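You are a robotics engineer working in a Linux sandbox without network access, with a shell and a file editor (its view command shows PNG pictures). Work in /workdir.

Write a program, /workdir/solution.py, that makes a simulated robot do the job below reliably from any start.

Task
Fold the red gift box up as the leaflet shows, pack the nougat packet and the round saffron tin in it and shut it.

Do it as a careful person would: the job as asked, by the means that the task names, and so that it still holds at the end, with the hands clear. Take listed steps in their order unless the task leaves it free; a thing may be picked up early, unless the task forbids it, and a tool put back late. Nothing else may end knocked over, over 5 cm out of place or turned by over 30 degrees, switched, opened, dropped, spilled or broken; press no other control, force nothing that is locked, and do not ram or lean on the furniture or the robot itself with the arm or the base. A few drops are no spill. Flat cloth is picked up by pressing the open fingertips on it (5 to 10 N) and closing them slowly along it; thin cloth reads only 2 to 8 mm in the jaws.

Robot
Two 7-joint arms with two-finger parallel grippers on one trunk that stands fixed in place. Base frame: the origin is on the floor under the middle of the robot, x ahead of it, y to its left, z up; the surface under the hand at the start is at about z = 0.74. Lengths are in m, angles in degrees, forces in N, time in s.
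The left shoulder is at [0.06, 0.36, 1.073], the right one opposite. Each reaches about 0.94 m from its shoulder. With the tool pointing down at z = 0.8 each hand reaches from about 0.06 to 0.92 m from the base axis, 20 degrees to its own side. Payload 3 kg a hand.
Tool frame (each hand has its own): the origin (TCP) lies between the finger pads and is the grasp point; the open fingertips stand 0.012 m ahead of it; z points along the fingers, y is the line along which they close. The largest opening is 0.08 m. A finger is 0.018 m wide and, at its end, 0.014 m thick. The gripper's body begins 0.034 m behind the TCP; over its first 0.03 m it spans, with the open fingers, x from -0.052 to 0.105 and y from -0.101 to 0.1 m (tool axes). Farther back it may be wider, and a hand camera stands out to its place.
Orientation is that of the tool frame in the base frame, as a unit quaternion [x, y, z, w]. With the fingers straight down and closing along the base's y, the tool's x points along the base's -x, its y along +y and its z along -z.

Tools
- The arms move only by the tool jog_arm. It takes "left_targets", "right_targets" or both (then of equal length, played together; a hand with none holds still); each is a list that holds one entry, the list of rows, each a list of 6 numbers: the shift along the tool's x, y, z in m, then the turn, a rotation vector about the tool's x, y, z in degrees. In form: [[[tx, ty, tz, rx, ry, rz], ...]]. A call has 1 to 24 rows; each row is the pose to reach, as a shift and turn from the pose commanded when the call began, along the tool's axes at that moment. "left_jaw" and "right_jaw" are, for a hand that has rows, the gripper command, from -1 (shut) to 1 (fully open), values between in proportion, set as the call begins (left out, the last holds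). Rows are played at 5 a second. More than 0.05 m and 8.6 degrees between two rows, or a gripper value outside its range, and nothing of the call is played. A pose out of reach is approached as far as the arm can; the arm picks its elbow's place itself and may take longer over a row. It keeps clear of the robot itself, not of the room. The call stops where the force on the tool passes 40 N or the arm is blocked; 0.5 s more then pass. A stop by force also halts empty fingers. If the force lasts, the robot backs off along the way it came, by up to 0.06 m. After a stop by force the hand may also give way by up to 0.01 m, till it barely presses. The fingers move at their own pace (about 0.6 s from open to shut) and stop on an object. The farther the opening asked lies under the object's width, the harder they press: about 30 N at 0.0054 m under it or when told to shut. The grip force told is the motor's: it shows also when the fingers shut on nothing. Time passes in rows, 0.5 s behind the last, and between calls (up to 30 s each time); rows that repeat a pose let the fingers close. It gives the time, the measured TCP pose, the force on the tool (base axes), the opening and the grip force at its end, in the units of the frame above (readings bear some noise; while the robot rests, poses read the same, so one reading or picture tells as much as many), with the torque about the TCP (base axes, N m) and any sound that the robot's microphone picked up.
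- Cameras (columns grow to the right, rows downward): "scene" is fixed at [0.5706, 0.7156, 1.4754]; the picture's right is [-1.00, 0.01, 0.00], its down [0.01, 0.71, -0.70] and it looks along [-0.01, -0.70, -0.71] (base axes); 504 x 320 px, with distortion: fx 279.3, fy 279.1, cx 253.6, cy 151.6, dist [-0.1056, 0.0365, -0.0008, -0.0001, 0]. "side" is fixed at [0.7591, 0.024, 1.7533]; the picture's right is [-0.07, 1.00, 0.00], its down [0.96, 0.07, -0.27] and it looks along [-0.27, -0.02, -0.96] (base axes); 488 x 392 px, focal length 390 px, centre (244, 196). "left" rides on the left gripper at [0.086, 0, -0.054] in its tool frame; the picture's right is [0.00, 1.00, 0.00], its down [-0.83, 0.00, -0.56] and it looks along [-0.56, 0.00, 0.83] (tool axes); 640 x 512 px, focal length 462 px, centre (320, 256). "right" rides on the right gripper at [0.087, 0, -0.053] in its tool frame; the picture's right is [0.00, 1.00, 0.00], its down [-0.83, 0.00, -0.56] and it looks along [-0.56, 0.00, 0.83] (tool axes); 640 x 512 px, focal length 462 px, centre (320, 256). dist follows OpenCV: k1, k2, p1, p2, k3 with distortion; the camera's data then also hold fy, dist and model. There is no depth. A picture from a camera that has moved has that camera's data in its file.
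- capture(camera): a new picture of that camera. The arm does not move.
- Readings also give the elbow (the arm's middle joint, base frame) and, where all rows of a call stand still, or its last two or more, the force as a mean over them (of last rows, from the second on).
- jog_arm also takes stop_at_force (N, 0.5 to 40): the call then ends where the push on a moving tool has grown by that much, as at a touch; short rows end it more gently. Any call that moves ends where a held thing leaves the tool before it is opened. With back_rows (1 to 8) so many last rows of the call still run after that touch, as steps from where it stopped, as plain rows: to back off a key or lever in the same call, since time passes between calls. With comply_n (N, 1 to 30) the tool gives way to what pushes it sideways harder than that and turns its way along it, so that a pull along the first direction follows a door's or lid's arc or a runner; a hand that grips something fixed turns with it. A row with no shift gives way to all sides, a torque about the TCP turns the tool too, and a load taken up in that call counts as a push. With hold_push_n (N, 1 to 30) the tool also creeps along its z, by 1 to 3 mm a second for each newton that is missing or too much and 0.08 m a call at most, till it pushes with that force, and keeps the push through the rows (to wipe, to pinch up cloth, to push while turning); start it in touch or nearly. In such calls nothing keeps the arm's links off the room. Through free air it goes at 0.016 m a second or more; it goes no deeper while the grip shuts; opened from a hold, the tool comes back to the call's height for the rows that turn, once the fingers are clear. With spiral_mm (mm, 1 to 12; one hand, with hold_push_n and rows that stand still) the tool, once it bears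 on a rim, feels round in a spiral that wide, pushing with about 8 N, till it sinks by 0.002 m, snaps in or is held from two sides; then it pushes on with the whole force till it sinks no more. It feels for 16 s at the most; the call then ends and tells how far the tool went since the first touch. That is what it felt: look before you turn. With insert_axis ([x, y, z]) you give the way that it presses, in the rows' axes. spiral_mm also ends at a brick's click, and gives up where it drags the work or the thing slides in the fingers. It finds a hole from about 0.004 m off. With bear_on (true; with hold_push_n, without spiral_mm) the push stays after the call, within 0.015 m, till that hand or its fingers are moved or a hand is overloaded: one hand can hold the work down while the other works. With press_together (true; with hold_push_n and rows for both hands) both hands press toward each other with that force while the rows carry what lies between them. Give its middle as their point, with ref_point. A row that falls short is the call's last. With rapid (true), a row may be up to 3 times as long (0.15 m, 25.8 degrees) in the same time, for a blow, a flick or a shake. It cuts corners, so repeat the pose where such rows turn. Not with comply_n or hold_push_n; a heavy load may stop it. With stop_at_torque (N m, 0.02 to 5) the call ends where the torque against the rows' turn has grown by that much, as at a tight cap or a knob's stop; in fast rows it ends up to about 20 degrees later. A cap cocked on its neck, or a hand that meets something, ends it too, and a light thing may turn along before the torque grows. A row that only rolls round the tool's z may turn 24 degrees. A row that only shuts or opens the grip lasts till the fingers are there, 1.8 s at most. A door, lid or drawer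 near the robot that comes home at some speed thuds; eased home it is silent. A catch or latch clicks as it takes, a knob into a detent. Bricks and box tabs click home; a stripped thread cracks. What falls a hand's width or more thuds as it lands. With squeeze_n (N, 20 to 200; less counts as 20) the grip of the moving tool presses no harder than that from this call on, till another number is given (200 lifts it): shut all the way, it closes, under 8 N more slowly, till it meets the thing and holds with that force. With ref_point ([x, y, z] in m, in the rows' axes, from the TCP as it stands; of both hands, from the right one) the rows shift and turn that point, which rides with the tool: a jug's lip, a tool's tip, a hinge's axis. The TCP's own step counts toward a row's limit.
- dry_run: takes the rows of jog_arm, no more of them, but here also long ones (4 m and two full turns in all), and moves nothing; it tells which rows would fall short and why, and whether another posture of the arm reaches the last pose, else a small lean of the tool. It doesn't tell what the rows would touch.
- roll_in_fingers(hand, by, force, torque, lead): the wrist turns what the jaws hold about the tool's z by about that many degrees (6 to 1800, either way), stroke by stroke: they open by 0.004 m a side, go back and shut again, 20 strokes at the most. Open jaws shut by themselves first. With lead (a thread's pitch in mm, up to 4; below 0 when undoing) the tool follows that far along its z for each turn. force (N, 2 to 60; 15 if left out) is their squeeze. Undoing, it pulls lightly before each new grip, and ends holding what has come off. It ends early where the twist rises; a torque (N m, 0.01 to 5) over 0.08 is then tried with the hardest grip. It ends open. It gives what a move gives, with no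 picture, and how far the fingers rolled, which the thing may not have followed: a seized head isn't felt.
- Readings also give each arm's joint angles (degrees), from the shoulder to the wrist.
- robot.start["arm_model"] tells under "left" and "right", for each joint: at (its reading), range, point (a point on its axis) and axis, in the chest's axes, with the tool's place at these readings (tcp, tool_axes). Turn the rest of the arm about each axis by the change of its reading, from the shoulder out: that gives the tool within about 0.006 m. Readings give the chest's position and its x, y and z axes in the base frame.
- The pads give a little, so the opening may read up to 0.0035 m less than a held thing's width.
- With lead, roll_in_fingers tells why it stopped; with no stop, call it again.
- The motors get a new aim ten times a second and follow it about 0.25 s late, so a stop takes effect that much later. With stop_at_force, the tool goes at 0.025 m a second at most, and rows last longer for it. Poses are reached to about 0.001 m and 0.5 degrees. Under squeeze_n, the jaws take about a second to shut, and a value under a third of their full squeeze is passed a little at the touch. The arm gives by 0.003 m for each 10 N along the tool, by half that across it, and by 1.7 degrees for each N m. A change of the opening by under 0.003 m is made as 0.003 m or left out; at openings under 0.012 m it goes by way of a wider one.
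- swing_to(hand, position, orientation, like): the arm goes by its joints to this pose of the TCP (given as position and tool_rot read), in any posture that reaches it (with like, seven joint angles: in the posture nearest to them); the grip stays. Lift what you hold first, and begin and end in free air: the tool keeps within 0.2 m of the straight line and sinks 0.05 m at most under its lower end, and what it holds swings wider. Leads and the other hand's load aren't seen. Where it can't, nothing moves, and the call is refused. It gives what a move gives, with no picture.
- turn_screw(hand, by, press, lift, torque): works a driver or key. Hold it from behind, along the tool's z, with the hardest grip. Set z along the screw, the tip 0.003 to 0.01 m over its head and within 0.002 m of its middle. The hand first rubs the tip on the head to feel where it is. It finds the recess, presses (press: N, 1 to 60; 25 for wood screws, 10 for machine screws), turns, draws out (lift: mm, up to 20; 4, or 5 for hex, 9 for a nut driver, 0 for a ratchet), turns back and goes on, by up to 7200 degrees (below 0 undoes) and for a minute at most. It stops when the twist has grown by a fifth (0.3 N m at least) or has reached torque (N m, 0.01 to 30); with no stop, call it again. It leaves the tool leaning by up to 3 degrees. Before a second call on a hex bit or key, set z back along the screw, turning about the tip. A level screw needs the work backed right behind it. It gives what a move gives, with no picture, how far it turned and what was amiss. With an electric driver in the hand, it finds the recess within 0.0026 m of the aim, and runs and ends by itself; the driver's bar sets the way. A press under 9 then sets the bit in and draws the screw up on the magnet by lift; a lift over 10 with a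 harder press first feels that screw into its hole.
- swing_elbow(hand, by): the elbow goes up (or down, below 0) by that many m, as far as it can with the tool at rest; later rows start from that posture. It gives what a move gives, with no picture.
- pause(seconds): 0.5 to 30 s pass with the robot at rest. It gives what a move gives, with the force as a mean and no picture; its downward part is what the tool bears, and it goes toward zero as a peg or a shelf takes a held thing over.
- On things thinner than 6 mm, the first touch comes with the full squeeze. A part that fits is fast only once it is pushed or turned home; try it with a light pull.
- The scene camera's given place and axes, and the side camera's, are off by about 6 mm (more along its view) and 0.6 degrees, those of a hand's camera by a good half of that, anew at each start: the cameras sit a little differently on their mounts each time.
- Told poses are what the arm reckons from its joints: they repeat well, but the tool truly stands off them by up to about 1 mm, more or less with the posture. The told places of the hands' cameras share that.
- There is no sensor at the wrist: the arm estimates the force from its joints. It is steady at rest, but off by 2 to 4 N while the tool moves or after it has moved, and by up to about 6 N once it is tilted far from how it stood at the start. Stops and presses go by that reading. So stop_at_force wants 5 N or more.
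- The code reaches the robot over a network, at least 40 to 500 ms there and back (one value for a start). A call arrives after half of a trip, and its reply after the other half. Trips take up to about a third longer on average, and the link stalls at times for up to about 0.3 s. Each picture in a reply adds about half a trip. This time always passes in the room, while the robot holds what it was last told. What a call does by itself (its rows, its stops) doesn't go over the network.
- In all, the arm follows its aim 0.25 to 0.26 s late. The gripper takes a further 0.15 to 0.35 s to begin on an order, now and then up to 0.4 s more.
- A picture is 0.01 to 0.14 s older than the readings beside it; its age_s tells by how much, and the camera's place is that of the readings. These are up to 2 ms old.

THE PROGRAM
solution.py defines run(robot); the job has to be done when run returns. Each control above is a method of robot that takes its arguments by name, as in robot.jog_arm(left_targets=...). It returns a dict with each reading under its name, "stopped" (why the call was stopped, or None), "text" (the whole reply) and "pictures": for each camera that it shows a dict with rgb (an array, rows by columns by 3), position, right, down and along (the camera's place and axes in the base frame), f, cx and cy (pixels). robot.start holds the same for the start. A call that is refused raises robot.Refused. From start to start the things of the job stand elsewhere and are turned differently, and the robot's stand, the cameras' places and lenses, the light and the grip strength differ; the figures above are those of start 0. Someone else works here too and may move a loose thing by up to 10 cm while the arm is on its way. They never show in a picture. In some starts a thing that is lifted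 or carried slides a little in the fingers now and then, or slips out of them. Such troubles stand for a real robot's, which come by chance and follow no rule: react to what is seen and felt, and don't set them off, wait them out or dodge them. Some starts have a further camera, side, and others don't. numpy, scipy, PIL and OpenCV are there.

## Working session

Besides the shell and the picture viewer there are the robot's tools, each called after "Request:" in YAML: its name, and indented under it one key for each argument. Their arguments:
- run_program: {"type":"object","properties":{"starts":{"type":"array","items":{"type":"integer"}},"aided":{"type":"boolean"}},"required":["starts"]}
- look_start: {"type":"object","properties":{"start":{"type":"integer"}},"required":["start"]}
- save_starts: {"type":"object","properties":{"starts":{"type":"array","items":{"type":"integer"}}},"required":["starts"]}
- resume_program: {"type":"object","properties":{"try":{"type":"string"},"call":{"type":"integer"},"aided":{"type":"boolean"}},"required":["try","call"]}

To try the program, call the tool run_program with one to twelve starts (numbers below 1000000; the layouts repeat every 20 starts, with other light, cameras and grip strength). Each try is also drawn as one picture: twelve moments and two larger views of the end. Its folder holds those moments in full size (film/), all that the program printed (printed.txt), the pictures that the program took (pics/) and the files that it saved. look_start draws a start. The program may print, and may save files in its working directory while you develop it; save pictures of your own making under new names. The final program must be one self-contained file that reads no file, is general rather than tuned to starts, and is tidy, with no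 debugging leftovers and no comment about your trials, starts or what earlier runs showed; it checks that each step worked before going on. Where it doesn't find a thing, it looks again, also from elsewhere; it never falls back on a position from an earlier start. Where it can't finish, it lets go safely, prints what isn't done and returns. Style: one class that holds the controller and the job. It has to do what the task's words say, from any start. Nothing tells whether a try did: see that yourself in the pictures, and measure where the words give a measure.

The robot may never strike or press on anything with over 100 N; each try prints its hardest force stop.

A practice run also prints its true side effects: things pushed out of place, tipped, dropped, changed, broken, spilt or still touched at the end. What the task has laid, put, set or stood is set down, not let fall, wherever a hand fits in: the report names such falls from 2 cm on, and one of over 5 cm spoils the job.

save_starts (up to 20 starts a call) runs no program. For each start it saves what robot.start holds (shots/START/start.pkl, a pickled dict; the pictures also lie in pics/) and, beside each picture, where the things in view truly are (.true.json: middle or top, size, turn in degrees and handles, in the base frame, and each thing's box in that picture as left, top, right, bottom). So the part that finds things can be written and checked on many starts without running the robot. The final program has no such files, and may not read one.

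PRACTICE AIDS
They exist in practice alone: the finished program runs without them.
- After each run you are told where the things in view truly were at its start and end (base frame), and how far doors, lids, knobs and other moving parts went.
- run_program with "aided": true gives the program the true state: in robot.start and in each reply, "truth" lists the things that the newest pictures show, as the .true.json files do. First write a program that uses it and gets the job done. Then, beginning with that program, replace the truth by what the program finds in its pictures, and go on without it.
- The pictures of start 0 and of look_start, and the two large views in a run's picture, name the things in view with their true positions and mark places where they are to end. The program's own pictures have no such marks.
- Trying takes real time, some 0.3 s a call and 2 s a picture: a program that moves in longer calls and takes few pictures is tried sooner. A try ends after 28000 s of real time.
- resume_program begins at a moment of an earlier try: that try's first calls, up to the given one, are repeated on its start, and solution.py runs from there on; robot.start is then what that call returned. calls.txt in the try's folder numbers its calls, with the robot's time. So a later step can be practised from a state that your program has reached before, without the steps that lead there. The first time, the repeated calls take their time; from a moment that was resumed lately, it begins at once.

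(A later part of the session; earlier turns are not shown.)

```bash
cd /workdir; ls; cat src/i_lid.py; cat src/j_job.py
```

```text
__pycache__
dev
job.py
pics
runs
shots
solution.py
src
src_092
src_096
src_097
src_098
src_098b
src_100
src_101
src_105
start0
tmp
    # ---- The lid ----

    def fold_wing(self, hand):
        """The rear finger sweeps a wing forward, then both fingers crease it against the lid."""
        rotation = mirrored(hand, 0, 55)

        def sweeping(angle, radius, gap=0):
            c, s = cos_sin(angle)
            off = 1 + gap
            return self.pose((hand * (78 + radius * c + off * s), 55 - radius * s + off * c, 121), rotation,
                             (-9, hand * (24 + np.interp(angle, (70, 110), (THICK, 0))), TIP))

        def tips(x, y, z=121):
            return self.pose((hand * x, y, z), rotation, (-9, 0, TIP))

        self.go(hand, self.pose((hand * 230, -20, 150), rotation), jaw=48)
        self.set_elbow(hand)
        self.go(hand, self.pose((hand * 220, 105, 130), rotation), sweeping(0, 75, 14), sweeping(0, 36, 14))
        self.go(hand, *[sweeping(angle, np.interp(angle, (0, 65, 135), (36, 42, 34)))
                        for angle in range(0, 136, 15)], step=10)
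        for jaw in (32, 22, 10):
            self.go(hand, *[tips(54, 56.5 - jaw / 2)] * 2, jaw=jaw, squeeze_n=20)
        self.wait(5)
        self.go(hand, tips(54, 51.5), tips(54, 50), tips(60, 46), tips(100, 46, 131), jaw=40, step=8)
        self.go(hand, self.pose((hand * 170, 20, 170), rotation))

    def wing_folded(self, hand):
        self.go(hand, self.pose((hand * 150, -40, 240), mirrored(hand, 0, 10)))
        return self.bare(hand, grid(hand * np.arange(102, 123, 4), 54, range(115, 141, 5)))

    def fold_wings(self):
        def fold(hand):
            self.insist(hand, partial(self.fold_wing, hand), partial(self.wing_folded, hand),
                        "a wing of the lid does not stay folded")

        self.check_box()
        try:
            self.pinch_front(RIGHT)
        except Trouble as trouble:
            print(f"Looking again: {trouble}")
            self.rise(RIGHT, 190)
            self.check_box()
            self.pinch_front(RIGHT)
        fold(LEFT)
        self.hold_rim(LEFT)
        self.release_front(RIGHT)
        fold(RIGHT)

    @staticmethod
    def on_tuck(lid, tuck, distance):
        """Point of the tuck flap, for the lid's angle from upright and the flap's angle to the lid."""
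        (c1, s1), (c2, s2) = cos_sin(lid), cos_sin(lid + tuck)
        return np.array([10, 56.5 - 110 * s1 - distance * s2, 63 + 110 * c1 + distance * c2])

    def fold_tuck(self):
        """Bends the tuck flap forward between the fingers, then creases it with the palm."""
        def gripping(lid, tuck, distance=35):
            return self.pose(self.on_tuck(lid, tuck, distance), about_x(lid + tuck) @ fingers_down(0),
                             (0, 0, 0))

        def palming(lid, tuck, shift=(0, 0, 0)):
            return self.pose(self.on_tuck(lid, tuck, 54) + shift,
                             about_x(max(0, lid + tuck - 90)) @ fingers_down(0), (0, 40, -34))

        self.go(RIGHT, self.pose((170, 20, 270), fingers_down(0, 25)), gripping(0, 0, 85), gripping(0, 0),
                jaw=60)
        self.set_jaw(RIGHT, 20, rows=2)
        self.set_jaw(RIGHT, 0, rows=4, squeeze_n=20)
        if not self.holds_card(RIGHT):
            raise Trouble("the tuck flap is not between the fingers")
        self.go(RIGHT, *[gripping(-tuck / 4, tuck) for tuck in (10, 20, 30, 40, *[50] * 10)])
        self.go(RIGHT, *[gripping(-12.5, 50)] * 3, palming(-3, 25, (0, -22, 15)), jaw=80)
        self.go(RIGHT, palming(-5, 35), palming(-8, 50), palming(-14, 70), palming(-18, 90),
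                palming(-20, 108), palming(-20, 125), step=10)
        self.wait(5)
        self.go(RIGHT, palming(-15, 105), palming(-8, 80), palming(-8, 80, (0, 0, 65)), step=15)

    def tuck_folded(self):
        """Whether the right hand sees the tuck flap reach forward from the top of the lid."""
        self.go(RIGHT, self.pose((10, 70, 235), fingers_down(0)), jaw=56)
        flap = np.array([self.on_tuck(-10, 71, distance) for distance in range(22, 41, 3)])
        card, _ = self.shows(*self.look(RIGHT), flap + grid(range(-72, -63, 2), 0, 0))
        return card.mean() > 0.5

    def close_lid(self):
        """Wedges lid and tuck flap between the fingers and leads the flap in behind the front wall."""
        def rear_tip(point, jaw, roll=0):
            return self.pose(point, about_x(roll) @ fingers_down(0), (0, -jaw / 2, TIP))

        def astride(lid):
            roll = max(lid - 31, 0)
            behind, before = np.tan(np.radians([lid - roll, 62 - lid + roll]))
            depth = 28 / (behind + before)
            off = about_x(roll) @ (0, 1 + depth * behind, -depth)
            return rear_tip(self.on_tuck(lid, 0, 0) + off, 30, roll)

        def on_lid(lid, jaw, roll=0):
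            return rear_tip(self.on_tuck(lid, 0, -27) + (0, 0, 1), jaw, roll)

        self.go(RIGHT, rear_tip((10, 95, 225), 46, -12), jaw=46)
        self.go(RIGHT, rear_tip((10, 95, 162), 46, -12), step=8)
        self.go(RIGHT, *[rear_tip((10, 77, 162), 30, -12)] * 3, jaw=30, squeeze_n=20)
        self.go(RIGHT, *[astride(lid) for lid in (0, 7)], step=6)
        self.stop_pressing(LEFT)
        self.go(RIGHT, *[astride(lid) for lid in (15, 23, 31, 40, 49, 58, 66)], step=8)
        self.go(RIGHT, on_lid(68, 30, 24), on_lid(71, 30, 14), step=4, turn=5)
        self.go(RIGHT, *[on_lid(73, 46, 6)] * 2, on_lid(76, 46), jaw=46)
        self.go(RIGHT, *[on_lid(lid, 46) for lid in (80, 84, 87, 89)], step=2)
        self.go(RIGHT, self.shifted(RIGHT, (0, 0, 60)), step=8)

    def press_lid_home(self):
        def over(z):
            return self.pose((10, -36, 64 + z), fingers_down(0))

        self.go(RIGHT, over(70), over(10), jaw=0, step=15)
        self.press(RIGHT, over, 13)
        self.wait(4)
        self.go(RIGHT, over(10), over(65), step=20)

    def is_shut(self):
        """Whether no card stands up over the box's top or out before its front wall."""
        self.rise(RIGHT, 200)
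        self.locate_box()
        self.go(RIGHT, self.pose((120, -75, 180), fingers_down(0, 15)), jaw=80)
        view, = self.look(RIGHT)
        above = grid(-78, range(-50, -9, 5), range(74, 85, 5))
        before = grid(range(-50, 51, 10), range(-71, -64, 3), (15, 25))
        return all(self.shows(view, points)[0].mean() < 0.15 for points in (above, before))

    def shut_box(self):
        self.insist(RIGHT, self.fold_tuck, self.tuck_folded, "the tuck flap does not stay folded")
        self.close_lid()
        self.insist(RIGHT, self.press_lid_home, self.is_shut, "the lid does not stay shut")

    # ---- The job ----

    def begin_box(self):
        """Fetches the blank and folds its front wall, starting anew if the blank has shifted."""
        for _ in range(3):
            self.fetch_blank()
            upright = {hand: (self.aim[hand], self.reading[NAME[hand] + "_joint angles"]) for hand in NAME}
            try:
                self.pin_blank()
                self.fold_front_wall()
                return
            except Trouble as trouble:
                print(f"Looking again: {trouble}")
            self.go(RIGHT, self.shifted(RIGHT, (0, -40, 20)), self.shifted(RIGHT, (0, -50, 120)))
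            self.rise(LEFT, 200)
            for hand in (RIGHT, LEFT):
                self.swing(hand, *upright[hand])
        raise Trouble("the front wall does not come up")

    def fold_back_wall(self):
        self.raise_back_wall()
        self.crease_back_wall()

    def fold_all_ears(self):
        self.turn_for_ears()
        self.fold_ears(LEFT)
        self.fold_ears(RIGHT)
        self.straighten_walls()

    def clear_hands(self):
        """Lets go of whatever card the hands hold and lifts them off the box."""
        for hand in NAME:
            with suppress(Trouble, self.robot.Refused):
                self.set_jaw(hand, self.opening(hand) + 30, rows=4)
                self.rise(hand, 250)

    def work(self):
        steps = (("fold up the front wall", self.begin_box),
                 ("fold up the back wall", self.fold_back_wall),
                 ("fold in the ears", self.fold_all_ears),
                 ("fold and lock the left wall", self.fold_left_wall),
                 ("fold and lock the right wall", self.fold_right_wall),
                 ("pack the nougat packet", partial(self.pack, NOUGAT)),
                 ("pack the saffron tin", partial(self.pack, TIN)),
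                 ("fold the wings of the lid", self.fold_wings),
                 ("shut the lid", self.shut_box))
        for number, (_, step) in enumerate(steps):
            try:
                step()
            except (Trouble, self.robot.Refused) as trouble:
                print(f"Stopped: {trouble}. Not done: {'; '.join(what for what, _ in steps[number:])}.")
                break
        else:
            print("The box is folded, packed and shut.")
        self.clear_hands()


def run(robot):
    GiftBoxJob(robot).work()
```

```bash
cd /workdir; cat src/a_head.py src/b_move.py; cat tmp/l.sh; cat dev/h.py
```

```text
"""Folds the red gift box, packs the nougat packet and the saffron tin in it and shuts it.

Lengths are in mm, angles in degrees, heights above the table. The box frame has its origin under
the middle of the box's base, x toward the right side wall and y toward the lid. A side of the box
and the hand that works there share one name, LEFT or RIGHT, which is also the sign of its x.
A place is (x, y, yaw) in the base frame, a pose is (position, rotation matrix) in the base frame.
"""
import re
from collections import namedtuple
from contextlib import suppress
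from functools import partial

import cv2
import numpy as np
from scipy.ndimage import binary_opening, map_coordinates
from scipy.optimize import least_squares
from scipy.spatial.transform import Rotation

LEFT, RIGHT = -1, 1
NAME = {LEFT: "left", RIGHT: "right"}
TABLE = np.array([0, 0, 740])
DOWN = (0, 0, -1)
SHOULDER = {LEFT: (60, 360), RIGHT: (60, -360)}

TIP = 12            # fingertips ahead of the TCP
THICK = 14          # a fingertip along the closing line
HALF_FINGER = 10.5  # half a fingertip across it

# Places where both arms reach the box well, and a posture for each arm to start folding from.
FOR_LONG_WALLS = (450, 238, -38)
FOR_EARS = (555, 275, -85)
FOR_RIGHT_WALL = (500, 315, -78)
FOR_PACKING = (490, 210, -90)
POSTURE = {LEFT: (93, -63, -85, 136, -65, 76, 90), RIGHT: (28, 25, 20, 110, -15, 46, -85)}

# The gift board lies to the right of this y. The leaflet is looked for on this grid of the table.
RIGHT_LIMIT = 70
AHEAD, ACROSS = np.arange(600, 801, 5), np.arange(40, 600, 5)
# The outermost points of an upright hand, and of the hands at work on the long walls and the ears.
AROUND_HAND = np.array([(108, 0, 50), (-108, 0, 50), (0, 108, 46), (0, -108, 46)])
AROUND_LONG_WALLS = ((286, 22, 8), (15, 406, 54))
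AROUND_EARS = ((286, 22, 8), (215, 162, 50), (180, 162, 50), (-180, 162, 50))

# The flat blank: right half of its outline, anticlockwise from the front wall's notch.
CARD = 2
HALF_OUTLINE = ((0, -106.5), (11, -118), (84.5, -118), (111, -115), (135.5, -101), (135.5, -58),
                (149.5, -57), (149.5, -54), (213.8, -51.5), (213.8, 51.5), (149.5, 54), (149.5, 57),
                (135.5, 58), (135.5, 101), (111, 115), (84.5, 116.5), (80.5, 120), (91.5, 123.5),
                (103.5, 131), (115, 142.5), (132, 167), (132, 204.5), (78.5, 224), (73.8, 231),
                (73.8, 264.5), (67.5, 279.5), (53, 285))
OUTLINE = np.array(HALF_OUTLINE + tuple((-x, y) for x, y in HALF_OUTLINE[:0:-1]))
# A strip along the foot of the finished box, at its front and right.
FOOT = np.array([(-87, -57), (87, -57), (87, 57), (67, 57), (67, -37), (-87, -37)])
# Pairs of inner corners of the blank, as spots for the left and the right fingertips.
CAGES = (((-146.5, 72), (146.5, -72)), ((-85, 242), (146.5, -73)), ((-146.5, -72), (146.5, 72)),
         ((-146.5, -73), (85, 242)), ((-126, 129), (126, 129)))
CAGES += tuple(cage[::-1] for cage in CAGES)


class Trouble(Exception):
    """A step did not go as it should."""


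class Stopped(Trouble):
    """A hand has met something that stopped it."""


class Slipped(Trouble):
    """What was carried has left the fingers."""


def cos_sin(angle):
    return np.cos(np.radians(angle)), np.sin(np.radians(angle))


def turned(axis, angle):
    return Rotation.from_rotvec(np.multiply(axis, angle), degrees=True).as_matrix()


def about_x(angle):
    return turned((1, 0, 0), angle)


def about_y(angle):
    return turned((0, 1, 0), angle)


def about_z(angle):
    return turned((0, 0, 1), angle)


def wrapped(angle):
    return (angle + 180) % 360 - 180


def fingers_down(camera, lean=0, roll=0):
    """Hand with its camera toward an azimuth, its body leaning toward the camera's side."""
    return about_z(camera) @ np.diag([1.0, -1, -1]) @ about_y(-lean) @ about_x(roll)


def mirrored(side, camera, lean=0):
    """fingers_down as given for the right side, or its mirror image on the left."""
    return fingers_down(camera if side == RIGHT else 180 - camera, lean)


def to_base(place, points):
    return np.asarray(points, float) @ about_z(place[2]).T + (place[0], place[1], 0)


def to_frame(place, points):
    return (np.asarray(points, float) - (place[0], place[1], 0)) @ about_z(place[2])


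def at_height(points, z):
    points = np.asarray(points, float)
    return np.concatenate([points, np.full(points.shape[:-1] + (1,), float(z))], axis=-1)


def grid(xs, ys, zs):
    """Points at all combinations of these coordinates, each a number or a sequence."""
    return np.stack(np.meshgrid(xs, ys, zs, indexing="ij"), axis=-1).astype(float)


def edge_samples(polygon):
    """Rows (x, y, normal x, normal y) along the sides of an anticlockwise polygon."""
    samples = []
    for a, b in zip(polygon, np.roll(polygon, -1, axis=0)):
        length = np.linalg.norm(b - a)
        along = (b - a) / length
        samples += [(*(a + s * along), along[1], -along[0]) for s in np.arange(7, length - 6, 4)]
    return np.array(samples)


# Edges that stand out against the mat: of the blank but for its white tabs, of its side panels
# alone, and of the foot of the finished box at its front and right.
BLANK_EDGES = np.array([e for e in edge_samples(OUTLINE) if abs(e[0]) < 213 or abs(e[1]) < 16])
PANEL_EDGES = BLANK_EDGES[np.abs(BLANK_EDGES[:, 0]) > 150]
FOOT_EDGES = np.array([e for e in edge_samples(FOOT) if e[2] > e[3]])


def nougat_print(along, across):
    """1 on the green strips of the packet's top, -1 on the white label between them."""
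    return (np.abs(along) < 42) * ((np.abs(np.abs(across) - 21.7) < 2.8) * 1 - (np.abs(across) < 18))


def tin_print(along, across):
    """-1 on the gold ring of the tin's lid, 1 on the red on both sides of it."""
    off = np.abs(np.hypot(along, across) - 21.1)
    return (np.abs(off - 2.1) < 0.6) * 1 - (off < 0.6)


# A gift is known by the print on its top. The hand takes it off_middle toward the front wall and
# lets it go over its slot in the box, as low as the gripper's body can get between the walls.
Gift = namedtuple("Gift", "name width height tint pattern contrast yaws off_middle slot roll tips_z")
NOUGAT = Gift("nougat packet", 50, 20, "greenness", nougat_print, 0.14, range(90, 270, 3),
              10, (-31, 5), 6, 16)
TIN = Gift("saffron tin", 51, 18, "redness", tin_print, 0.18, (180,),
           0, (29, -3), -3, 25.5)
BOARD = 9


class GiftBoxJob:
    """The controller of both arms and the job that they do."""

    def __init__(self, robot):
        self.robot = robot
        self.reading = robot.start
        self.aim = {hand: self.measured(hand) for hand in NAME}
        self.mount_error = {}
        self.box = None
        self.leaflet = None
        self.clicks = 0

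    # ---- Moving ----

    def measured(self, hand):
        position = np.array(self.reading[NAME[hand] + "_position"]) * 1000 - TABLE
        return position, Rotation.from_quat(self.reading[NAME[hand] + "_tool_rot"]).as_matrix()

    def force(self, hand):
        """Force on a hand along the box's axes."""
        return np.array(self.reading[NAME[hand] + "_force"]) @ about_z(self.box[2])

    def opening(self, hand):
        return self.reading[NAME[hand] + "_grip_width"] * 1000

    def pose(self, point, rotation, tool_point=(0, 0, TIP), frame=None):
        """Pose that puts a point of the tool at a point of the box frame, or of another frame."""
        frame = self.box if frame is None else frame
        position = np.array(point, float) - rotation @ np.array(tool_point, float)
        return to_base(frame, position), about_z(frame[2]) @ rotation

    def touching(self, point, rotation, toward):
        """Pose that puts the edge of the shut fingertips that leads along toward at a point."""
        lead = np.clip(6 * rotation.T @ toward, -1, 1)
        return self.pose(point, rotation, (HALF_FINGER * lead[0], THICK * lead[1], TIP))

    def shifted(self, hand, shift):
        """The hand's present aim, shifted along the box's axes."""
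        position, rotation = self.aim[hand]
        return position + about_z(self.box[2]) @ shift, rotation

    def rows_through(self, ways, step, turn):
        """Cuts each hand's way into as many rows as the longest needs."""
        rows = {hand: [] for hand in ways}
        starts = {hand: self.aim[hand] for hand in ways}
        for goals in zip(*ways.values()):
            goals = dict(zip(ways, goals))
            shifts = {h: goals[h][0] - starts[h][0] for h in ways}
            spins = {h: Rotation.from_matrix(starts[h][1].T @ goals[h][1]).as_rotvec(degrees=True)
                     for h in ways}
            size = max(max(np.linalg.norm(shifts[h]) / step, np.linalg.norm(spins[h]) / turn)
                       for h in ways)
            count = max(1, int(np.ceil(size - 1e-6)))
            for share in np.arange(1, count + 1) / count:
                for h in ways:
                    rows[h].append((starts[h][0] + share * shifts[h],
                                    starts[h][1] @ turned(spins[h], share)))
            starts = goals
        return rows

    def order(self, control, busy, **arguments):
        """Runs a control of the robot and tells why it stopped, if it did.

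        A stop takes the pressure off a hand that was holding the box, so that hand presses again.
        """
        self.reading = control(**arguments)
        self.clicks += self.reading["text"].count("click")
        stop = self.reading["stopped"]
        if stop:
            meant, self.aim = self.aim, {hand: self.measured(hand) for hand in NAME}
            for idle in NAME.keys() - busy:
                if np.linalg.norm(meant[idle][0] - self.aim[idle][0]) > 1.5:
                    self.go(idle, meant[idle], step=1.5, jolts=0)
        return stop

    def move(self, ways, step=40, turn=8, jaw=None, carrying=False, jolts=1, **options):
        """Takes hands through their poses; step and turn are the most that one row may cover.

        Card that slides between the jaws or snaps past a finger stops a call too. The move goes on
        after the first, unless something is carried, and after the second so many jolts.
        """
        rows = self.rows_through(ways, step, turn)
        while any(rows.values()):
            call = dict(options)
            for hand, poses in rows.items():
                position, rotation = self.aim[hand]
                call[NAME[hand] + "_targets"] = [[
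                    ((p - position) @ rotation / 1000).tolist()
                    + Rotation.from_matrix(rotation.T @ r).as_rotvec(degrees=True).tolist()
                    for p, r in poses[:24]]]
                if jaw is not None:
                    call[NAME[hand] + "_jaw"] = float(np.clip(jaw / 40 - 1, -1, 1))
            stop = self.order(self.robot.jog_arm, rows.keys(), **call)
            if not stop:
                self.aim.update({hand: poses[:24][-1] for hand, poses in rows.items()})
                rows = {hand: poses[24:] for hand, poses in rows.items()}
                if "out of reach" in self.reading["text"]:
                    raise Trouble("a pose is out of reach")
                continue
            row = re.search(r"row (\d+)", stop)
            played = int(row.group(1)) if row else 1
            if "left the tool" in stop:
                if carrying:
                    raise Slipped(stop)
            elif jolts and not carrying and "stop_at_force" not in options:
                jolts, played = jolts - 1, played - 1
            else:
                raise Stopped(stop)
            rows = self.rows_through({hand: poses[played:] for hand, poses in rows.items()}, step, turn)

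    def go(self, hand, *poses, **options):
        self.move({hand: poses}, **options)

    def set_jaw(self, hand, jaw, rows=3, **options):
        self.go(hand, *[self.aim[hand]] * rows, jaw=jaw, **options)

    def wait(self, seconds):
        self.order(self.robot.pause, (), seconds=seconds)

    def swing(self, hand, pose, posture=None):
        """Goes to a pose by the joints, which also makes it the pose that later rows start from."""
        like = list(posture or self.reading[NAME[hand] + "_joint angles"])
        for _ in range(2):
            stop = self.order(self.robot.swing_to, {hand}, hand=NAME[hand], like=like,
                              position=((pose[0] + TABLE) / 1000).tolist(),
                              orientation=Rotation.from_matrix(pose[1]).as_quat().tolist())
            if not stop:
                self.aim[hand] = pose
                return
        raise Stopped(stop)

    def set_elbow(self, hand):
        """Brings the elbow to the height at which the wrist has room for the folds."""
        for _ in range(2):
            rise = float((1.21 if hand == LEFT else 1.25) - self.reading[NAME[hand] + "_elbow"][2])
            if abs(rise) < 0.015 or not self.order(self.robot.swing_elbow, {hand}, hand=NAME[hand], by=rise):
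                return

    def press(self, hand, pose_at, newtons):
        """Lowers a hand from just above a surface till it bears on it with about that force."""
        free, depth = self.force(hand)[2], 4
        for _ in range(5):
            self.go(hand, pose_at(-depth), step=1.5)
            missing = newtons - (self.force(hand)[2] - free)
            if missing < 2.5:
                return
            depth += min(6, missing / 2.3)
        raise Trouble("nothing to press on")

    def feel_mat(self, hand, pose):
        """Touches the mat from just above a pose on it; returns how far above that pose it is free."""
        with suppress(Stopped):
            self.go(hand, (pose[0] - (0, 0, 1.5), pose[1]), step=1.2, jolts=0)
        return self.measured(hand)[0][2] - pose[0][2] + 0.3

    def rise(self, hand, z, **options):
        """Takes a hand straight up to at least this height."""
        position, rotation = self.aim[hand]
        self.go(hand, (at_height(position[:2], max(z, position[2])), rotation), step=25, **options)

    def insist(self, hand, act, worked, complaint):
        """Has a hand do something till the check after it says that it has worked."""
        for _ in range(3):
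            try:
                act()
            except Stopped:
                self.rise(hand, 120)
            if worked():
                return
        raise Trouble(complaint)

#!/bin/bash
W=${W:-260} /workdir/dev/lg.sh $1 $2 $3 "${4:-pause|feel_edge}" | sed -E 's/LFe=90 |LBe=90 |RFe=90 |RBe=90 |tuck=[0-9] |Lo=90 Lt=[0-9]+ Li=[0-9]+ //g; s/; the commanded pose is now the measured one//; s/\(the readings are from after the stop\)//; s/the force on the tool passed its limit/LIMIT/'
"""Practice harness: logs the job against the truth, saves states for resuming."""
import sys,pickle,glob,os,time,traceback
sys.path.insert(0,'/workdir')
import numpy as np
import job
from job import *
np.set_printoptions(precision=1,suppress=True,linewidth=220)
SHORT={'front wall':'F','back wall':'B','lid':'lid','tuck flap':'tuck','left front ear':'LFe','right front ear':'RFe','left back ear':'LBe','right back ear':'RBe','left outer wall':'Lo','left wall top':'Lt','left inner wall':'Li','right outer wall':'Ro','right wall top':'Rt','right inner wall':'Ri','left lid wing':'Lw','right lid wing':'Rw'}
class Spy:
    def __init__(s,r): s.r=r; s.start=r.start; s.n=0; s.truth={}; s.now={}; s.Refused=r.Refused; s.see(r.start); s.worst=[999,0,0]
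    def see(s,r):
        if 'truth' in r: s.now={t['name']:t for t in r['truth']}; s.truth.update(s.now)
    def __getattr__(s,k):
        f=getattr(s.r,k)
        def g(**a):
            r=f(**a); s.n+=1; s.see(r); s.after(k,a,r); return r
        return g
class Dev(GiftBoxJob):
    verbose=True
    def __init__(s,robot,resume=None,at=None,box=None):
        spy=Spy(robot); spy.after=s.after; s.said=None; s.out=open('log.txt','w')
        if resume:
            st=pickle.load(open('/workdir/runs/%03d_start%d/state_%03d.pkl'%resume,'rb')); s.__dict__.update(dict(clicks=0,leaflet=ACROSS*0+800),**st); s.robot=spy; spy.n=at or resume[2]
            if at: s.reading=robot.start; s.aim={h:s.measured(h) for h in NAME}; s.box=s.box if box is None else box
        else: super().__init__(spy)
    def log(s,*a): print(*a,file=s.out,flush=True)
    def say(s,*a): s.log(*a); print(*a)
    def state(s):
        b=s.robot.truth.get('red gift box'); o=''
        if b and s.box is not None:
            e=to_frame(s.box,np.array(b['centre'])*1000-TABLE); o='[%+.0f %+.0f %+.0f%s] '%(e[0],e[1],wrapped(b['yaw']-s.box[2]),' tilt%d'%b['tilt'] if b['tilt'] else '')
        for k,v in SHORT.items():
            t=s.robot.truth.get('red gift box '+k)
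            if t and abs(t['now'])>2.5: o+='%s=%.0f '%(v,t['now'])
        for k in('nougat packet','round saffron tin'):
            t=s.robot.truth.get(k)
            if t and s.box is not None and getattr(s,'items',0): o+='%s%s%s '%(k[:3],to_frame(s.box,np.array(t['centre'])*1000-TABLE).round().astype(int),'tilt%d'%t['tilt'] if t.get('tilt') else '')
        return o
    def find_gift(s,g): s.items=1; return super().find_gift(g)
    def spot(s,v,g,*a):
        r=super().spot(v,g,*a); t=s.robot.truth.get('round saffron tin' if g is TIN or g.name==TIN.name else g.name)
        s.log('   spot %.2f'%r[0],np.array(r[1]),t and np.array(t['centre'][:2])*1000-r[1][:2]); return r
    def after(s,k,a,r):
        f=sys._getframe(2); names=[]
        while f and len(names)<3:
            if f.f_code.co_filename.endswith('job.py') and f.f_code.co_name not in('order','move','go','set_jaw','look','wait','<listcomp>'): names.append('%s:%d'%(f.f_code.co_name,f.f_lineno))
            f=f.f_back
        o='#%d %s %s'%(s.robot.n,k[:5],names[0] if names else '')
        if k=='capture': o+=' '+a['camera']
        else:
            s.reading=r
            for h in NAME:
                if NAME[h]+'_targets' in a or a.get('hand')==NAME[h]:
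                    q=r[NAME[h]+'_joint angles']; F=s.force(h) if s.box is not None else np.zeros(3)
                    o+=' | %s p%s F%s w%.0f q4 %.0f q6 %.0f q7 %.0f'%(NAME[h][0],to_frame((0,0,0) if s.box is None else s.box,s.measured(h)[0]).round().astype(int),F.round().astype(int),s.opening(h),q[3],q[5],q[6])
            for l in r['text'].split('\n'):
                if not l.startswith(('t:','left_','right_','chest','left joints','right joints','stops so far')): o+='\n   >> '+l[:250]
            if r['stopped'] and 'left the tool' not in r['stopped']: print('STOP',s.robot.n,names,r['stopped'][:90])
        st=s.state()
        if st!=s.said: o+='\n      '+st
        s.said=st; s.log(o)
    def mark(s,tag):
        pickle.dump({k:v for k,v in s.__dict__.items() if k not in('robot','out')},open('state_%03d.pkl'%s.robot.n,'wb'))
        (s.say if tag=='end' else s.log)('== %d t%.0f %s %s'%(s.robot.n,s.reading['t'],tag,s.state()))
    def fit_box(s,*a,**k):
        n=super().fit_box(*a,**k); s.log('   fit',n,np.array(s.box),s.state()[:14],*['%s %s'%(c[0],np.r_[e[:3],e[3:]*10]) for c,e in s.mount_error.items() if k.get('calibrate')]); return n
    def locate_leaflet(s):
        super().locate_leaflet(); s.log('   leaflet',s.leaflet[::8].astype(int),'goal',s.route()[-1])
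    def search(s,*a):
        r=super().search(*a); s.log('   match %.2f'%r[0]); return r
    def feel_edge(s,hand,finger,outward,expected):
        r=super().feel_edge(hand,finger,outward,expected); s.log('   felt %+.1f low %.1f'%(r[0]-expected,r[1]),s.state()[:14]); return r
    def shows(s,v,P):
        r=super().shows(v,P); s.log('   shows card %.2f mat %.2f edge %.2f'%(r[0].mean(),r[1].mean(),(1-r[0]-r[1]).max(axis=0).mean())); return r
    def whole(s,skip=0):
        ok=s.steps(*['begin_box','raise_back_wall','crease_back_wall','turn_for_ears',('fold_ears',LEFT),('fold_ears',RIGHT),'straighten_walls','fold_left_wall','fold_right_wall',('pack',NOUGAT),('pack',TIN),'fold_wings','shut_box'][skip:])
        s.clear_hands(); s.mark('end')
    fine=()
    def move(s,ways,**k):
        f=sys._getframe(1)
        while f.f_code.co_name in('go','set_jaw'): f=f.f_back
        if f.f_code.co_name not in s.fine: return super().move(ways,**k)
        for ps in zip(*ways.values()): super().move({h:[p] for h,p in zip(ways,ps)},**k)
    def steps(s,*steps):
        for st in steps:
            name,*args=st if isinstance(st,tuple) else (st,)
            try: getattr(s,name)(*args)
            except Trouble as e: s.say('TROUBLE',name,e); return False
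            s.mark(name+''.join(' %s'%(getattr(a,'name',a),) for a in args))
        return True
```

```bash
cd /workdir; cat src/c_see.py src/e_hold.py
```

```text
    # ---- Seeing ----

    @staticmethod
    def as_view(camera, picture):
        """A picture with its camera's data, and where it shows red card and green mat."""
        rgb = cv2.GaussianBlur(picture["rgb"].astype(np.float32), (0, 0), 0.8) + 8
        red, green, blue = np.log(rgb).transpose(2, 0, 1)
        mat = (red - green < -0.03) & (green - (red + blue) / 2 > 0.07)
        return dict(picture, camera=camera, smooth=rgb, card=red - green > 0.42, mat=mat,
                    redness=red - green, greenness=np.maximum(green - np.maximum(red, blue), 0),
                    position=np.array(picture["position"]) * 1000 - TABLE,
                    axes=np.array([picture["right"], picture["down"], picture["along"]]).T)

    def look(self, *cameras):
        """Views of the given hands or fixed cameras, taken once the arms have come to rest."""
        self.wait(0.7)
        views = []
        for camera in cameras:
            name = NAME.get(camera, camera)
            picture = self.robot.capture(camera=name)["pictures"][name]
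            views.append(self.as_view(name, picture))
        return views

    def optics(self, view, errors=None):
        """The camera's place and axes, put right by what is known of its mount's error."""
        error = (self.mount_error if errors is None else errors).get(view["camera"], np.zeros(6))
        return view["position"] + view["axes"] @ error[:3], view["axes"] @ turned(error[3:], 1)

    def project(self, view, points):
        """Pixels of points in the base frame; far outside the picture where out of view."""
        position, axes = self.optics(view)
        x, y, depth = np.moveaxis((points - position) @ axes, -1, 0)
        x, y = x / np.maximum(depth, 1e-3), y / np.maximum(depth, 1e-3)
        r2 = np.minimum(x * x + y * y, 2)
        k1, k2 = view.get("dist", (0, 0))[:2]
        scale = 1 + k1 * r2 + k2 * r2 * r2
        return np.stack([view["cx"] + view["f"] * x * scale,
                         view["cy"] + view.get("fy", view["f"]) * y * scale], axis=-1)

    def on_plane(self, view, pixels, z, errors=None):
        """Points at height z that a hand's camera shows at these pixels."""
        position, axes = self.optics(view, errors)
        rays = at_height((pixels - (view["cx"], view["cy"])) / view["f"], 1) @ axes.T
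        return position + rays * (z - position[2]) / rays[..., 2:]

    def sample(self, view, image, points, outside=0.0):
        column, row = np.moveaxis(self.project(view, points) - 0.5, -1, 0)
        return map_coordinates(image.astype(np.float32), [row, column], order=1, cval=outside)

    def search(self, views, outline, border, yaws):
        """How well card fills an outline on the table with mat along its border, and where best."""
        def cells(points, yaw):
            return (to_base((reach, reach, yaw), at_height(points, 0))[:, :2] / cell).round().astype(np.int32)

        cell, reach = 5, 320
        xs, ys = np.arange(0, 1100, cell), np.arange(-600, 900, cell)
        table = at_height(np.stack(np.meshgrid(xs, ys), axis=-1), CARD)
        evidence = np.clip(sum(self.sample(v, v["card"] * 1.0 - v["mat"], table) for v in views), -1, 1)
        best = (-np.inf, None)
        for yaw in yaws:
            shape = np.zeros((2 * reach // cell + 1,) * 2, np.float32)
            cv2.polylines(shape, [cells(border, yaw)], False, -1, 9)
            cv2.fillPoly(shape, [cells(outline, yaw)], 1)
            score = cv2.matchTemplate(evidence, shape, cv2.TM_CCORR) / np.abs(shape).sum()
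            row, column = np.unravel_index(score.argmax(), score.shape)
            if score.max() > best[0]:
                best = (score.max(), (xs[column] + reach, ys[row] + reach, yaw))
        return best

    def find_edges(self, view, points, normals, z, reach):
        """Pixels where card gives way to mat, within reach of the expected edge points."""
        offsets = np.linspace(-reach, reach, 33)
        lines = to_base(self.box, at_height(points[:, None] + normals[:, None] * offsets[:, None], z))
        card, mat = (self.sample(view, view[kind], lines) for kind in ("card", "mat"))
        pixels = np.linalg.norm(np.diff(self.project(view, lines[:, [0, -1]]), axis=1)[:, 0], axis=1)
        unclear = (1 - card - mat).mean(axis=1)
        clear = (card[:, :3].min(axis=1) > 0.9) & (mat[:, -3:].min(axis=1) > 0.9) \
            & (unclear * pixels < 4 + pixels / reach)
        redness = self.sample(view, view["smooth"][..., 0] - view["smooth"][..., 1], lines[clear])
        inner, outer = redness[:, :3].mean(axis=1), redness[:, -3:].mean(axis=1)
        share = (redness > (inner + outer)[:, None] / 2).mean(axis=1)
        edges = points[clear] + normals[clear] * (2 * share[:, None] - 1) * reach
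        return clear, self.project(view, to_base(self.box, at_height(edges, z)))

    def fit_box(self, views, edges, z=CARD, reaches=(14, 7, 4), calibrate=False):
        """Moves the box's place onto the edges in view; returns how many edge points agree.

        With calibrate, the views of one camera from several sides also give its mount's error.
        """
        points, normals = edges[:, :2], edges[:, 2:]
        cameras = sorted({view["camera"] for view in views}) if calibrate else []
        spread = np.tile([2.5, 2.5, 2.5, 0.3, 0.3, 0.3], len(cameras))
        before = np.array(self.box, float)

        def errors_of(unknowns):
            return dict(self.mount_error, **dict(zip(cameras, unknowns[3:].reshape(-1, 6))))

        def misfit(unknowns, found):
            gaps = [((to_frame(unknowns[:3], self.on_plane(view, pixels, z, errors_of(unknowns)))
                      [:, :2] - points[clear]) * normals[clear]).sum(axis=1)
                    for view, (clear, pixels) in zip(views, found)]
            return np.concatenate([(unknowns[:3] - before) / 20, unknowns[3:] / spread] + gaps)

        unknowns = np.concatenate([before] + [self.mount_error.get(c, np.zeros(6)) for c in cameras])
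        for reach in reaches:
            found = [self.find_edges(view, points, normals, z, reach) for view in views]
            fit = least_squares(misfit, unknowns, args=(found,), loss="soft_l1", f_scale=1.0)
            unknowns = fit.x
            self.box, self.mount_error = tuple(unknowns[:3]), errors_of(unknowns)
        return int((np.abs(fit.fun[len(unknowns):]) < (1.5 if self.mount_error else 4)).sum())

    def refit(self, edges=PANEL_EDGES, hands=(LEFT, RIGHT), z=CARD):
        """Corrects the box's place by what the hands see, if that is enough; returns their views."""
        before, views = self.box, self.look(*hands)
        if self.fit_box(views, edges, z, reaches=(12, 6, 3)) < 15:
            self.box = before
        return dict(zip(hands, views))

    def shows(self, view, points):
        """How much of card, and of mat, a picture shows at each of these points of the box frame."""
        return [self.sample(view, view[kind], to_base(self.box, points)) for kind in ("card", "mat")]

    def bare(self, hand, points):
        """Whether a hand sees the mat, not card, at these points of the box frame."""
        card, mat = self.shows(*self.look(hand), points)
        return mat.mean() > 2 * card.mean()

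    def spot(self, view, gift, middle, reach, floors):
        """Contrast and place of a gift's print near a point, as it lies at one of these heights."""
        cell = 0.7
        steps = np.arange(-reach - 50, reach + 50, cell)
        plane = np.stack(np.meshgrid(middle[0] + steps, middle[1] + steps), axis=-1)
        patch = at_height(np.stack(np.meshgrid(*[np.arange(-70, 71) * cell] * 2), axis=-1), 0)
        best = (-np.inf, None)
        for floor in floors:
            tint = self.sample(view, view[gift.tint], at_height(plane, floor + gift.height))
            for yaw in gift.yaws:
                along, across, _ = np.moveaxis(patch @ about_z(yaw), -1, 0)
                pattern = gift.pattern(along, across)
                weights = pattern / np.where(pattern > 0, (pattern > 0).sum(), (pattern < 0).sum())
                contrast = cv2.matchTemplate(tint, weights.astype(np.float32), cv2.TM_CCORR)
                row, column = np.unravel_index(contrast.argmax(), contrast.shape)
                if contrast.max() > best[0]:
                    best = (contrast.max(), (*plane[row + 70, column + 70], yaw))
        return best

    # ---- Holding and sliding the box ----

    def hold_base(self):
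        """The left hand presses on the base, out of the front wall's way."""
        rotation = fingers_down(90, 24)

        def over(z):
            return self.touching((0, 46, z), rotation, DOWN)

        self.go(LEFT, self.pose((0, 45, 110), rotation), over(8), jaw=60)
        self.press(LEFT, over, 21)

    def hold_panel(self, hand):
        """A hand presses on the flat side panel of its side."""
        rotation = mirrored(hand, 0, 22)

        def over(z):
            return self.touching((hand * 178, 0, z), rotation, DOWN)

        self.go(hand, self.pose((hand * 190, -10, 110), rotation), over(8), jaw=76)
        self.press(hand, over, 22)

    def hold_rim(self, hand):
        """A hand presses on the top of its side wall, leaning out of the wing's way."""
        rotation = mirrored(hand, 0, 55)

        def over(z):
            return self.touching((hand * x, -30, 63.5 + z), rotation, DOWN)

        self.go(hand, self.pose((hand * 140, -30, 130), rotation), jaw=30)
        for x in (83, 86, 80):
            self.go(hand, over(10))
            self.press(hand, over, 18)
            if self.measured(hand)[0][2] > over(-3.5)[0][2]:
                return
        raise Trouble("the hand finds no hold on a side wall")

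    def stop_pressing(self, hand):
        self.go(hand, *[self.shifted(hand, (hand * x, 0, z))
                        for x, z in ((0, 11), (0, 11), (25, 18), (30, 115))])

    def at_front_wall(self, hand, y=-57, z=50, x=45, frame=None):
        return self.pose((hand * x, y, z), mirrored(hand, 0, 22), (0, 0, 0), frame)

    def holds_card(self, hand):
        return 0.9 < self.opening(hand) < 4.5

    def pinch_front(self, hand):
        """A hand takes the front wall between its fingers, which also sets that wall upright."""
        self.go(hand, self.at_front_wall(hand, -70, 130, 170), self.at_front_wall(hand, -66, 100),
                self.at_front_wall(hand, -64, 50), jaw=40)
        self.go(hand, *[self.at_front_wall(hand)] * 2, jaw=16, step=3)
        self.set_jaw(hand, 8, rows=2)
        self.set_jaw(hand, 0, squeeze_n=30)
        self.go(hand, self.at_front_wall(hand, z=48), step=1)
        if not self.holds_card(hand):
            raise Trouble("the front wall is not between the fingers")

    def release_front(self, hand):
        self.go(hand, *[self.at_front_wall(hand)] * 4, self.at_front_wall(hand, -60, 100),
                self.at_front_wall(hand, -70, 130, 170), jaw=28)

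    def slide(self, goal, grip):
        """The left hand, posed by grip in each frame, slides the box; the right keeps beside it."""
        start = np.array(self.box)
        places = [start + share * (goal - start) for share in np.linspace(0, 1, 9)[1:]]
        beside, rotation = to_frame(start, self.aim[RIGHT][0]), about_z(-start[2]) @ self.aim[RIGHT][1]
        self.move({LEFT: [grip(place) for place in places],
                   RIGHT: [self.pose(beside, rotation, (0, 0, 0), place) for place in places]},
                  step=10, turn=4)
        self.box = goal

    def slide_by_front(self, goal):
        self.slide(goal, lambda place: self.at_front_wall(LEFT, frame=place))
        self.go(LEFT, self.at_front_wall(LEFT, z=48))
```

```bash
cd /workdir; W=200 tmp/l.sh 108_221 448 475 "grep -v zzz" 2>/dev/null | head -80; echo; cat dev/lg.sh; ls runs | tail -30
```

```text
#448 pause bare:457 [-0 +0 +0] Ro=90 Rt=91 Ri=88 Lw=94 Rw=96 nou[-30 3 12] rou[28 -2 11]
#449 bare:457 right shows card 0.00 mat 1.00 edge 0.00
#450 fold_tuck:1166 r p[10 57 208] F[-1 -1 2] w60 [-1 +1 +1] Ro=90 Rt=91 Ri=88 Lw=94 Rw=96 nou[-30 4 12] rou[27 -2 11]
#451 fold_tuck:1168 r p[10 57 208] F[0 0 2] w20
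#452 fold_tuck:1169 r p[10 57 208] F[-1 -2 2] w2 [-0 +0 +1] Ro=90 Rt=91 Ri=88 Lw=94 Rw=96 nou[-30 3 12] rou[27 -2 11]
#453 fold_tuck:1172 r p[10 59 199] F[1 -1 6] w2 [-0 +0 +1] F=90 B=88 lid=-10 tuck=49 Ro=90 Rt=91 Ri=88 Lw=94 Rw=96 nou[-30 3 12] rou[27 -2 12]
#454 fold_tuck:1173 r p[10 61 204] F[-2 0 1] w80 [-1 +0 +1] Ro=90 Rt=91 Ri=88 Lw=94 Rw=96 nou[-30 4 12] rou[27 -2 11]
#455 fold_tuck:1174 r p[10 90 135] F[1 -1 9] w80 [-1 +1 +1] F=90 B=87 lid=-30 tuck=115 Ro=90 Rt=91 Ri=88 Lw=94 Rw=96 nou[-30 4 12] rou[27 -2 11]
#456 pause fold_tuck:1176
#457 fold_tuck:1177 r p[9 61 220] F[-1 -1 0] w80 [-1 +1 +1] F=90 B=88 lid=-14 tuck=67 Ro=90 Rt=91 Ri=88 Lw=94 Rw=96 nou[-30 4 12] rou[27 -1 11]
#458 tuck_folded:1181 r p[10 70 247] F[0 -1 2] w61
#459 pause tuck_folded:1183 [-1 +1 +1] lid=-14 tuck=67 Ro=90 Rt=91 Ri=88 Lw=94 Rw=96 nou[-30 4 12] rou[27 -1 11]
#460 tuck_folded:1183 right shows card 1.00 mat 0.00 edge 0.00
#461 close_lid:1201 r p[10 75 242] F[-1 0 2] w48 [-1 +1 +1] lid=-14 tuck=67 Ro=90 Rt=91 Ri=88 Lw=94 Rw=96 nou[-31 4 12] rou[27 -1 11]
#462 close_lid:1202 r p[10 76 182] F[0 0 8] w45 [-1 +1 +1] lid=-21 tuck=100 Ro=90 Rt=91 Ri=88 Lw=94 Rw=96 nou[-31 4 12] rou[27 -1 11]
#463 close_lid:1203 r p[10 68 185] F[1 4 12] w31 [-1 +1 +1] lid=-16 tuck=94 Ro=90 Rt=91 Ri=88 Lw=94 Rw=96 nou[-31 4 12] rou[27 -1 11]
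#464 close_lid:1204 r p[10 36 184] F[8 2 31] w30 [-1 +1 +1] tuck=97 Ro=90 Rt=91 Ri=88 Lw=94 Rw=96 nou[-31 4 12] rou[27 -1 11]
#465 stop_pressing:662 l p[-117 -31 186] F[-1 -1 0] w30
#466 close_lid:1206 r p[10 -36 99] F[2 -1 3] w30 [-2 +50 -2] lid=60 tuck=68 Ro=90 Rt=91 Ri=88 Lw=94 Rw=96 nou[-31 52 12] rou[24 78 11]
#467 close_lid:1207 r p[10 -38 100] F[-1 0 3] w30 [-2 +52 -2] lid=64 tuck=73 Ro=90 Rt=91 Ri=88 Lw=94 Rw=96 nou[-31 54 12] rou[24 80 11]
#468 close_lid:1208 r p[9 -47 96] F[-1 0 1] w46 [-3 +59 +0] lid=60 tuck=80 Ro=90 Rt=91 Ri=88 Lw=94 Rw=96 nou[-32 59 12] rou[23 86 11]
#469 close_lid:1209 r p[10 -48 77] F[-1 -2 3] w46 [-2 +59 +0] lid=66 tuck=84 Ro=90 Rt=91 Ri=88 Lw=94 Rw=96 nou[-32 59 12] rou[23 86 11]
#470 close_lid:1210 r p[10 -49 138] F[-1 0 1] w46 [-2 +59 +0] lid=41 tuck=69 Ro=90 Rt=91 Ri=88 Lw=94 Rw=96 nou[-32 59 12] rou[23 86 11]
#471 press_lid_home:1216 r p[10 -36 86] F[-1 -1 3] w18 [-3 +73 +0] lid=58 tuck=68 Ro=90 Rt=91 Ri=88 Lw=94 Rw=96 nou[-32 72 12] rou[23 99 11]
#472 press:304 r p[10 -36 72] F[-1 -1 4] w0 [-3 +78 +1] lid=66 tuck=67 Ro=90 Rt=91 Ri=88 Lw=94 Rw=96 nou[-32 76 12] rou[22 104 11]
#473 press:304 r p[10 -36 67] F[0 -1 4] w0 [-3 +78 +1] lid=70 tuck=66 Ro=90 Rt=91 Ri=88 Lw=94 Rw=96 nou[-32 76 12] rou[22 104 11]
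#474 press:304 r p[10 -36 62] F[-2 -2 4] w0 [-3 +78 +1] lid=72 tuck=66 Ro=90 Rt=91 Ri=88 Lw=94 Rw=96 nou[-32 76 12] rou[22 104 11]
#475 press:304 r p[9 -36 57] F[0 -1 4] w0 [-3 +78 +1] lid=75 tuck=66 Ro=90 Rt=91 Ri=88 Lw=94 Rw=96 nou[-32 76 12] rou[22 104 11]

#!/bin/bash
# lg.sh RUN_START FROM TO [grep -v pattern]
r=${1%%_*}; s=${1#*_}
sed -E 's/jog_a //; s/ q4 [-0-9]+ q6 [-0-9]+ q7 [-0-9]+//g; s/LFe=(89|9[01]) RFe=(89|9[01]) LBe=90 RBe=90 Lo=90 Lt=(89|9[01]) Li=(89|9[01]) Ro=90 Rt=(89|9[01]) Ri=(89|9[01])//; s/F=(89|9[01]) B=(89|9[01])//' /workdir/runs/$(printf %03d $r)_start$s/log.txt | paste -sd' ' | sed 's/  */ /g; s/ #/\n#/g; s/ == [^#]*/\n/g' | awk -v a=$2 -v b=$3 '{n=substr($1,2)+0} n>=a&&n<=b' | grep -v -E "${4:-zzzz}" | sed -E 's/ \| / /g; s/\[ /[/g; s/captu //' | cut -c1-${W:-150}
105_start206
105_start207
105_start213
105_start218
106_start202
106_start222
107_start208
107_start209
107_start210
107_start211
107_start212
107_start214
107_start215
107_start216
107_start217
107_start219
107_start233
107_start242
108_start209
108_start220
108_start221
108_start223
108_start224
108_start225
108_start226
108_start227
108_start228
108_start229
108_start230
108_start231
```

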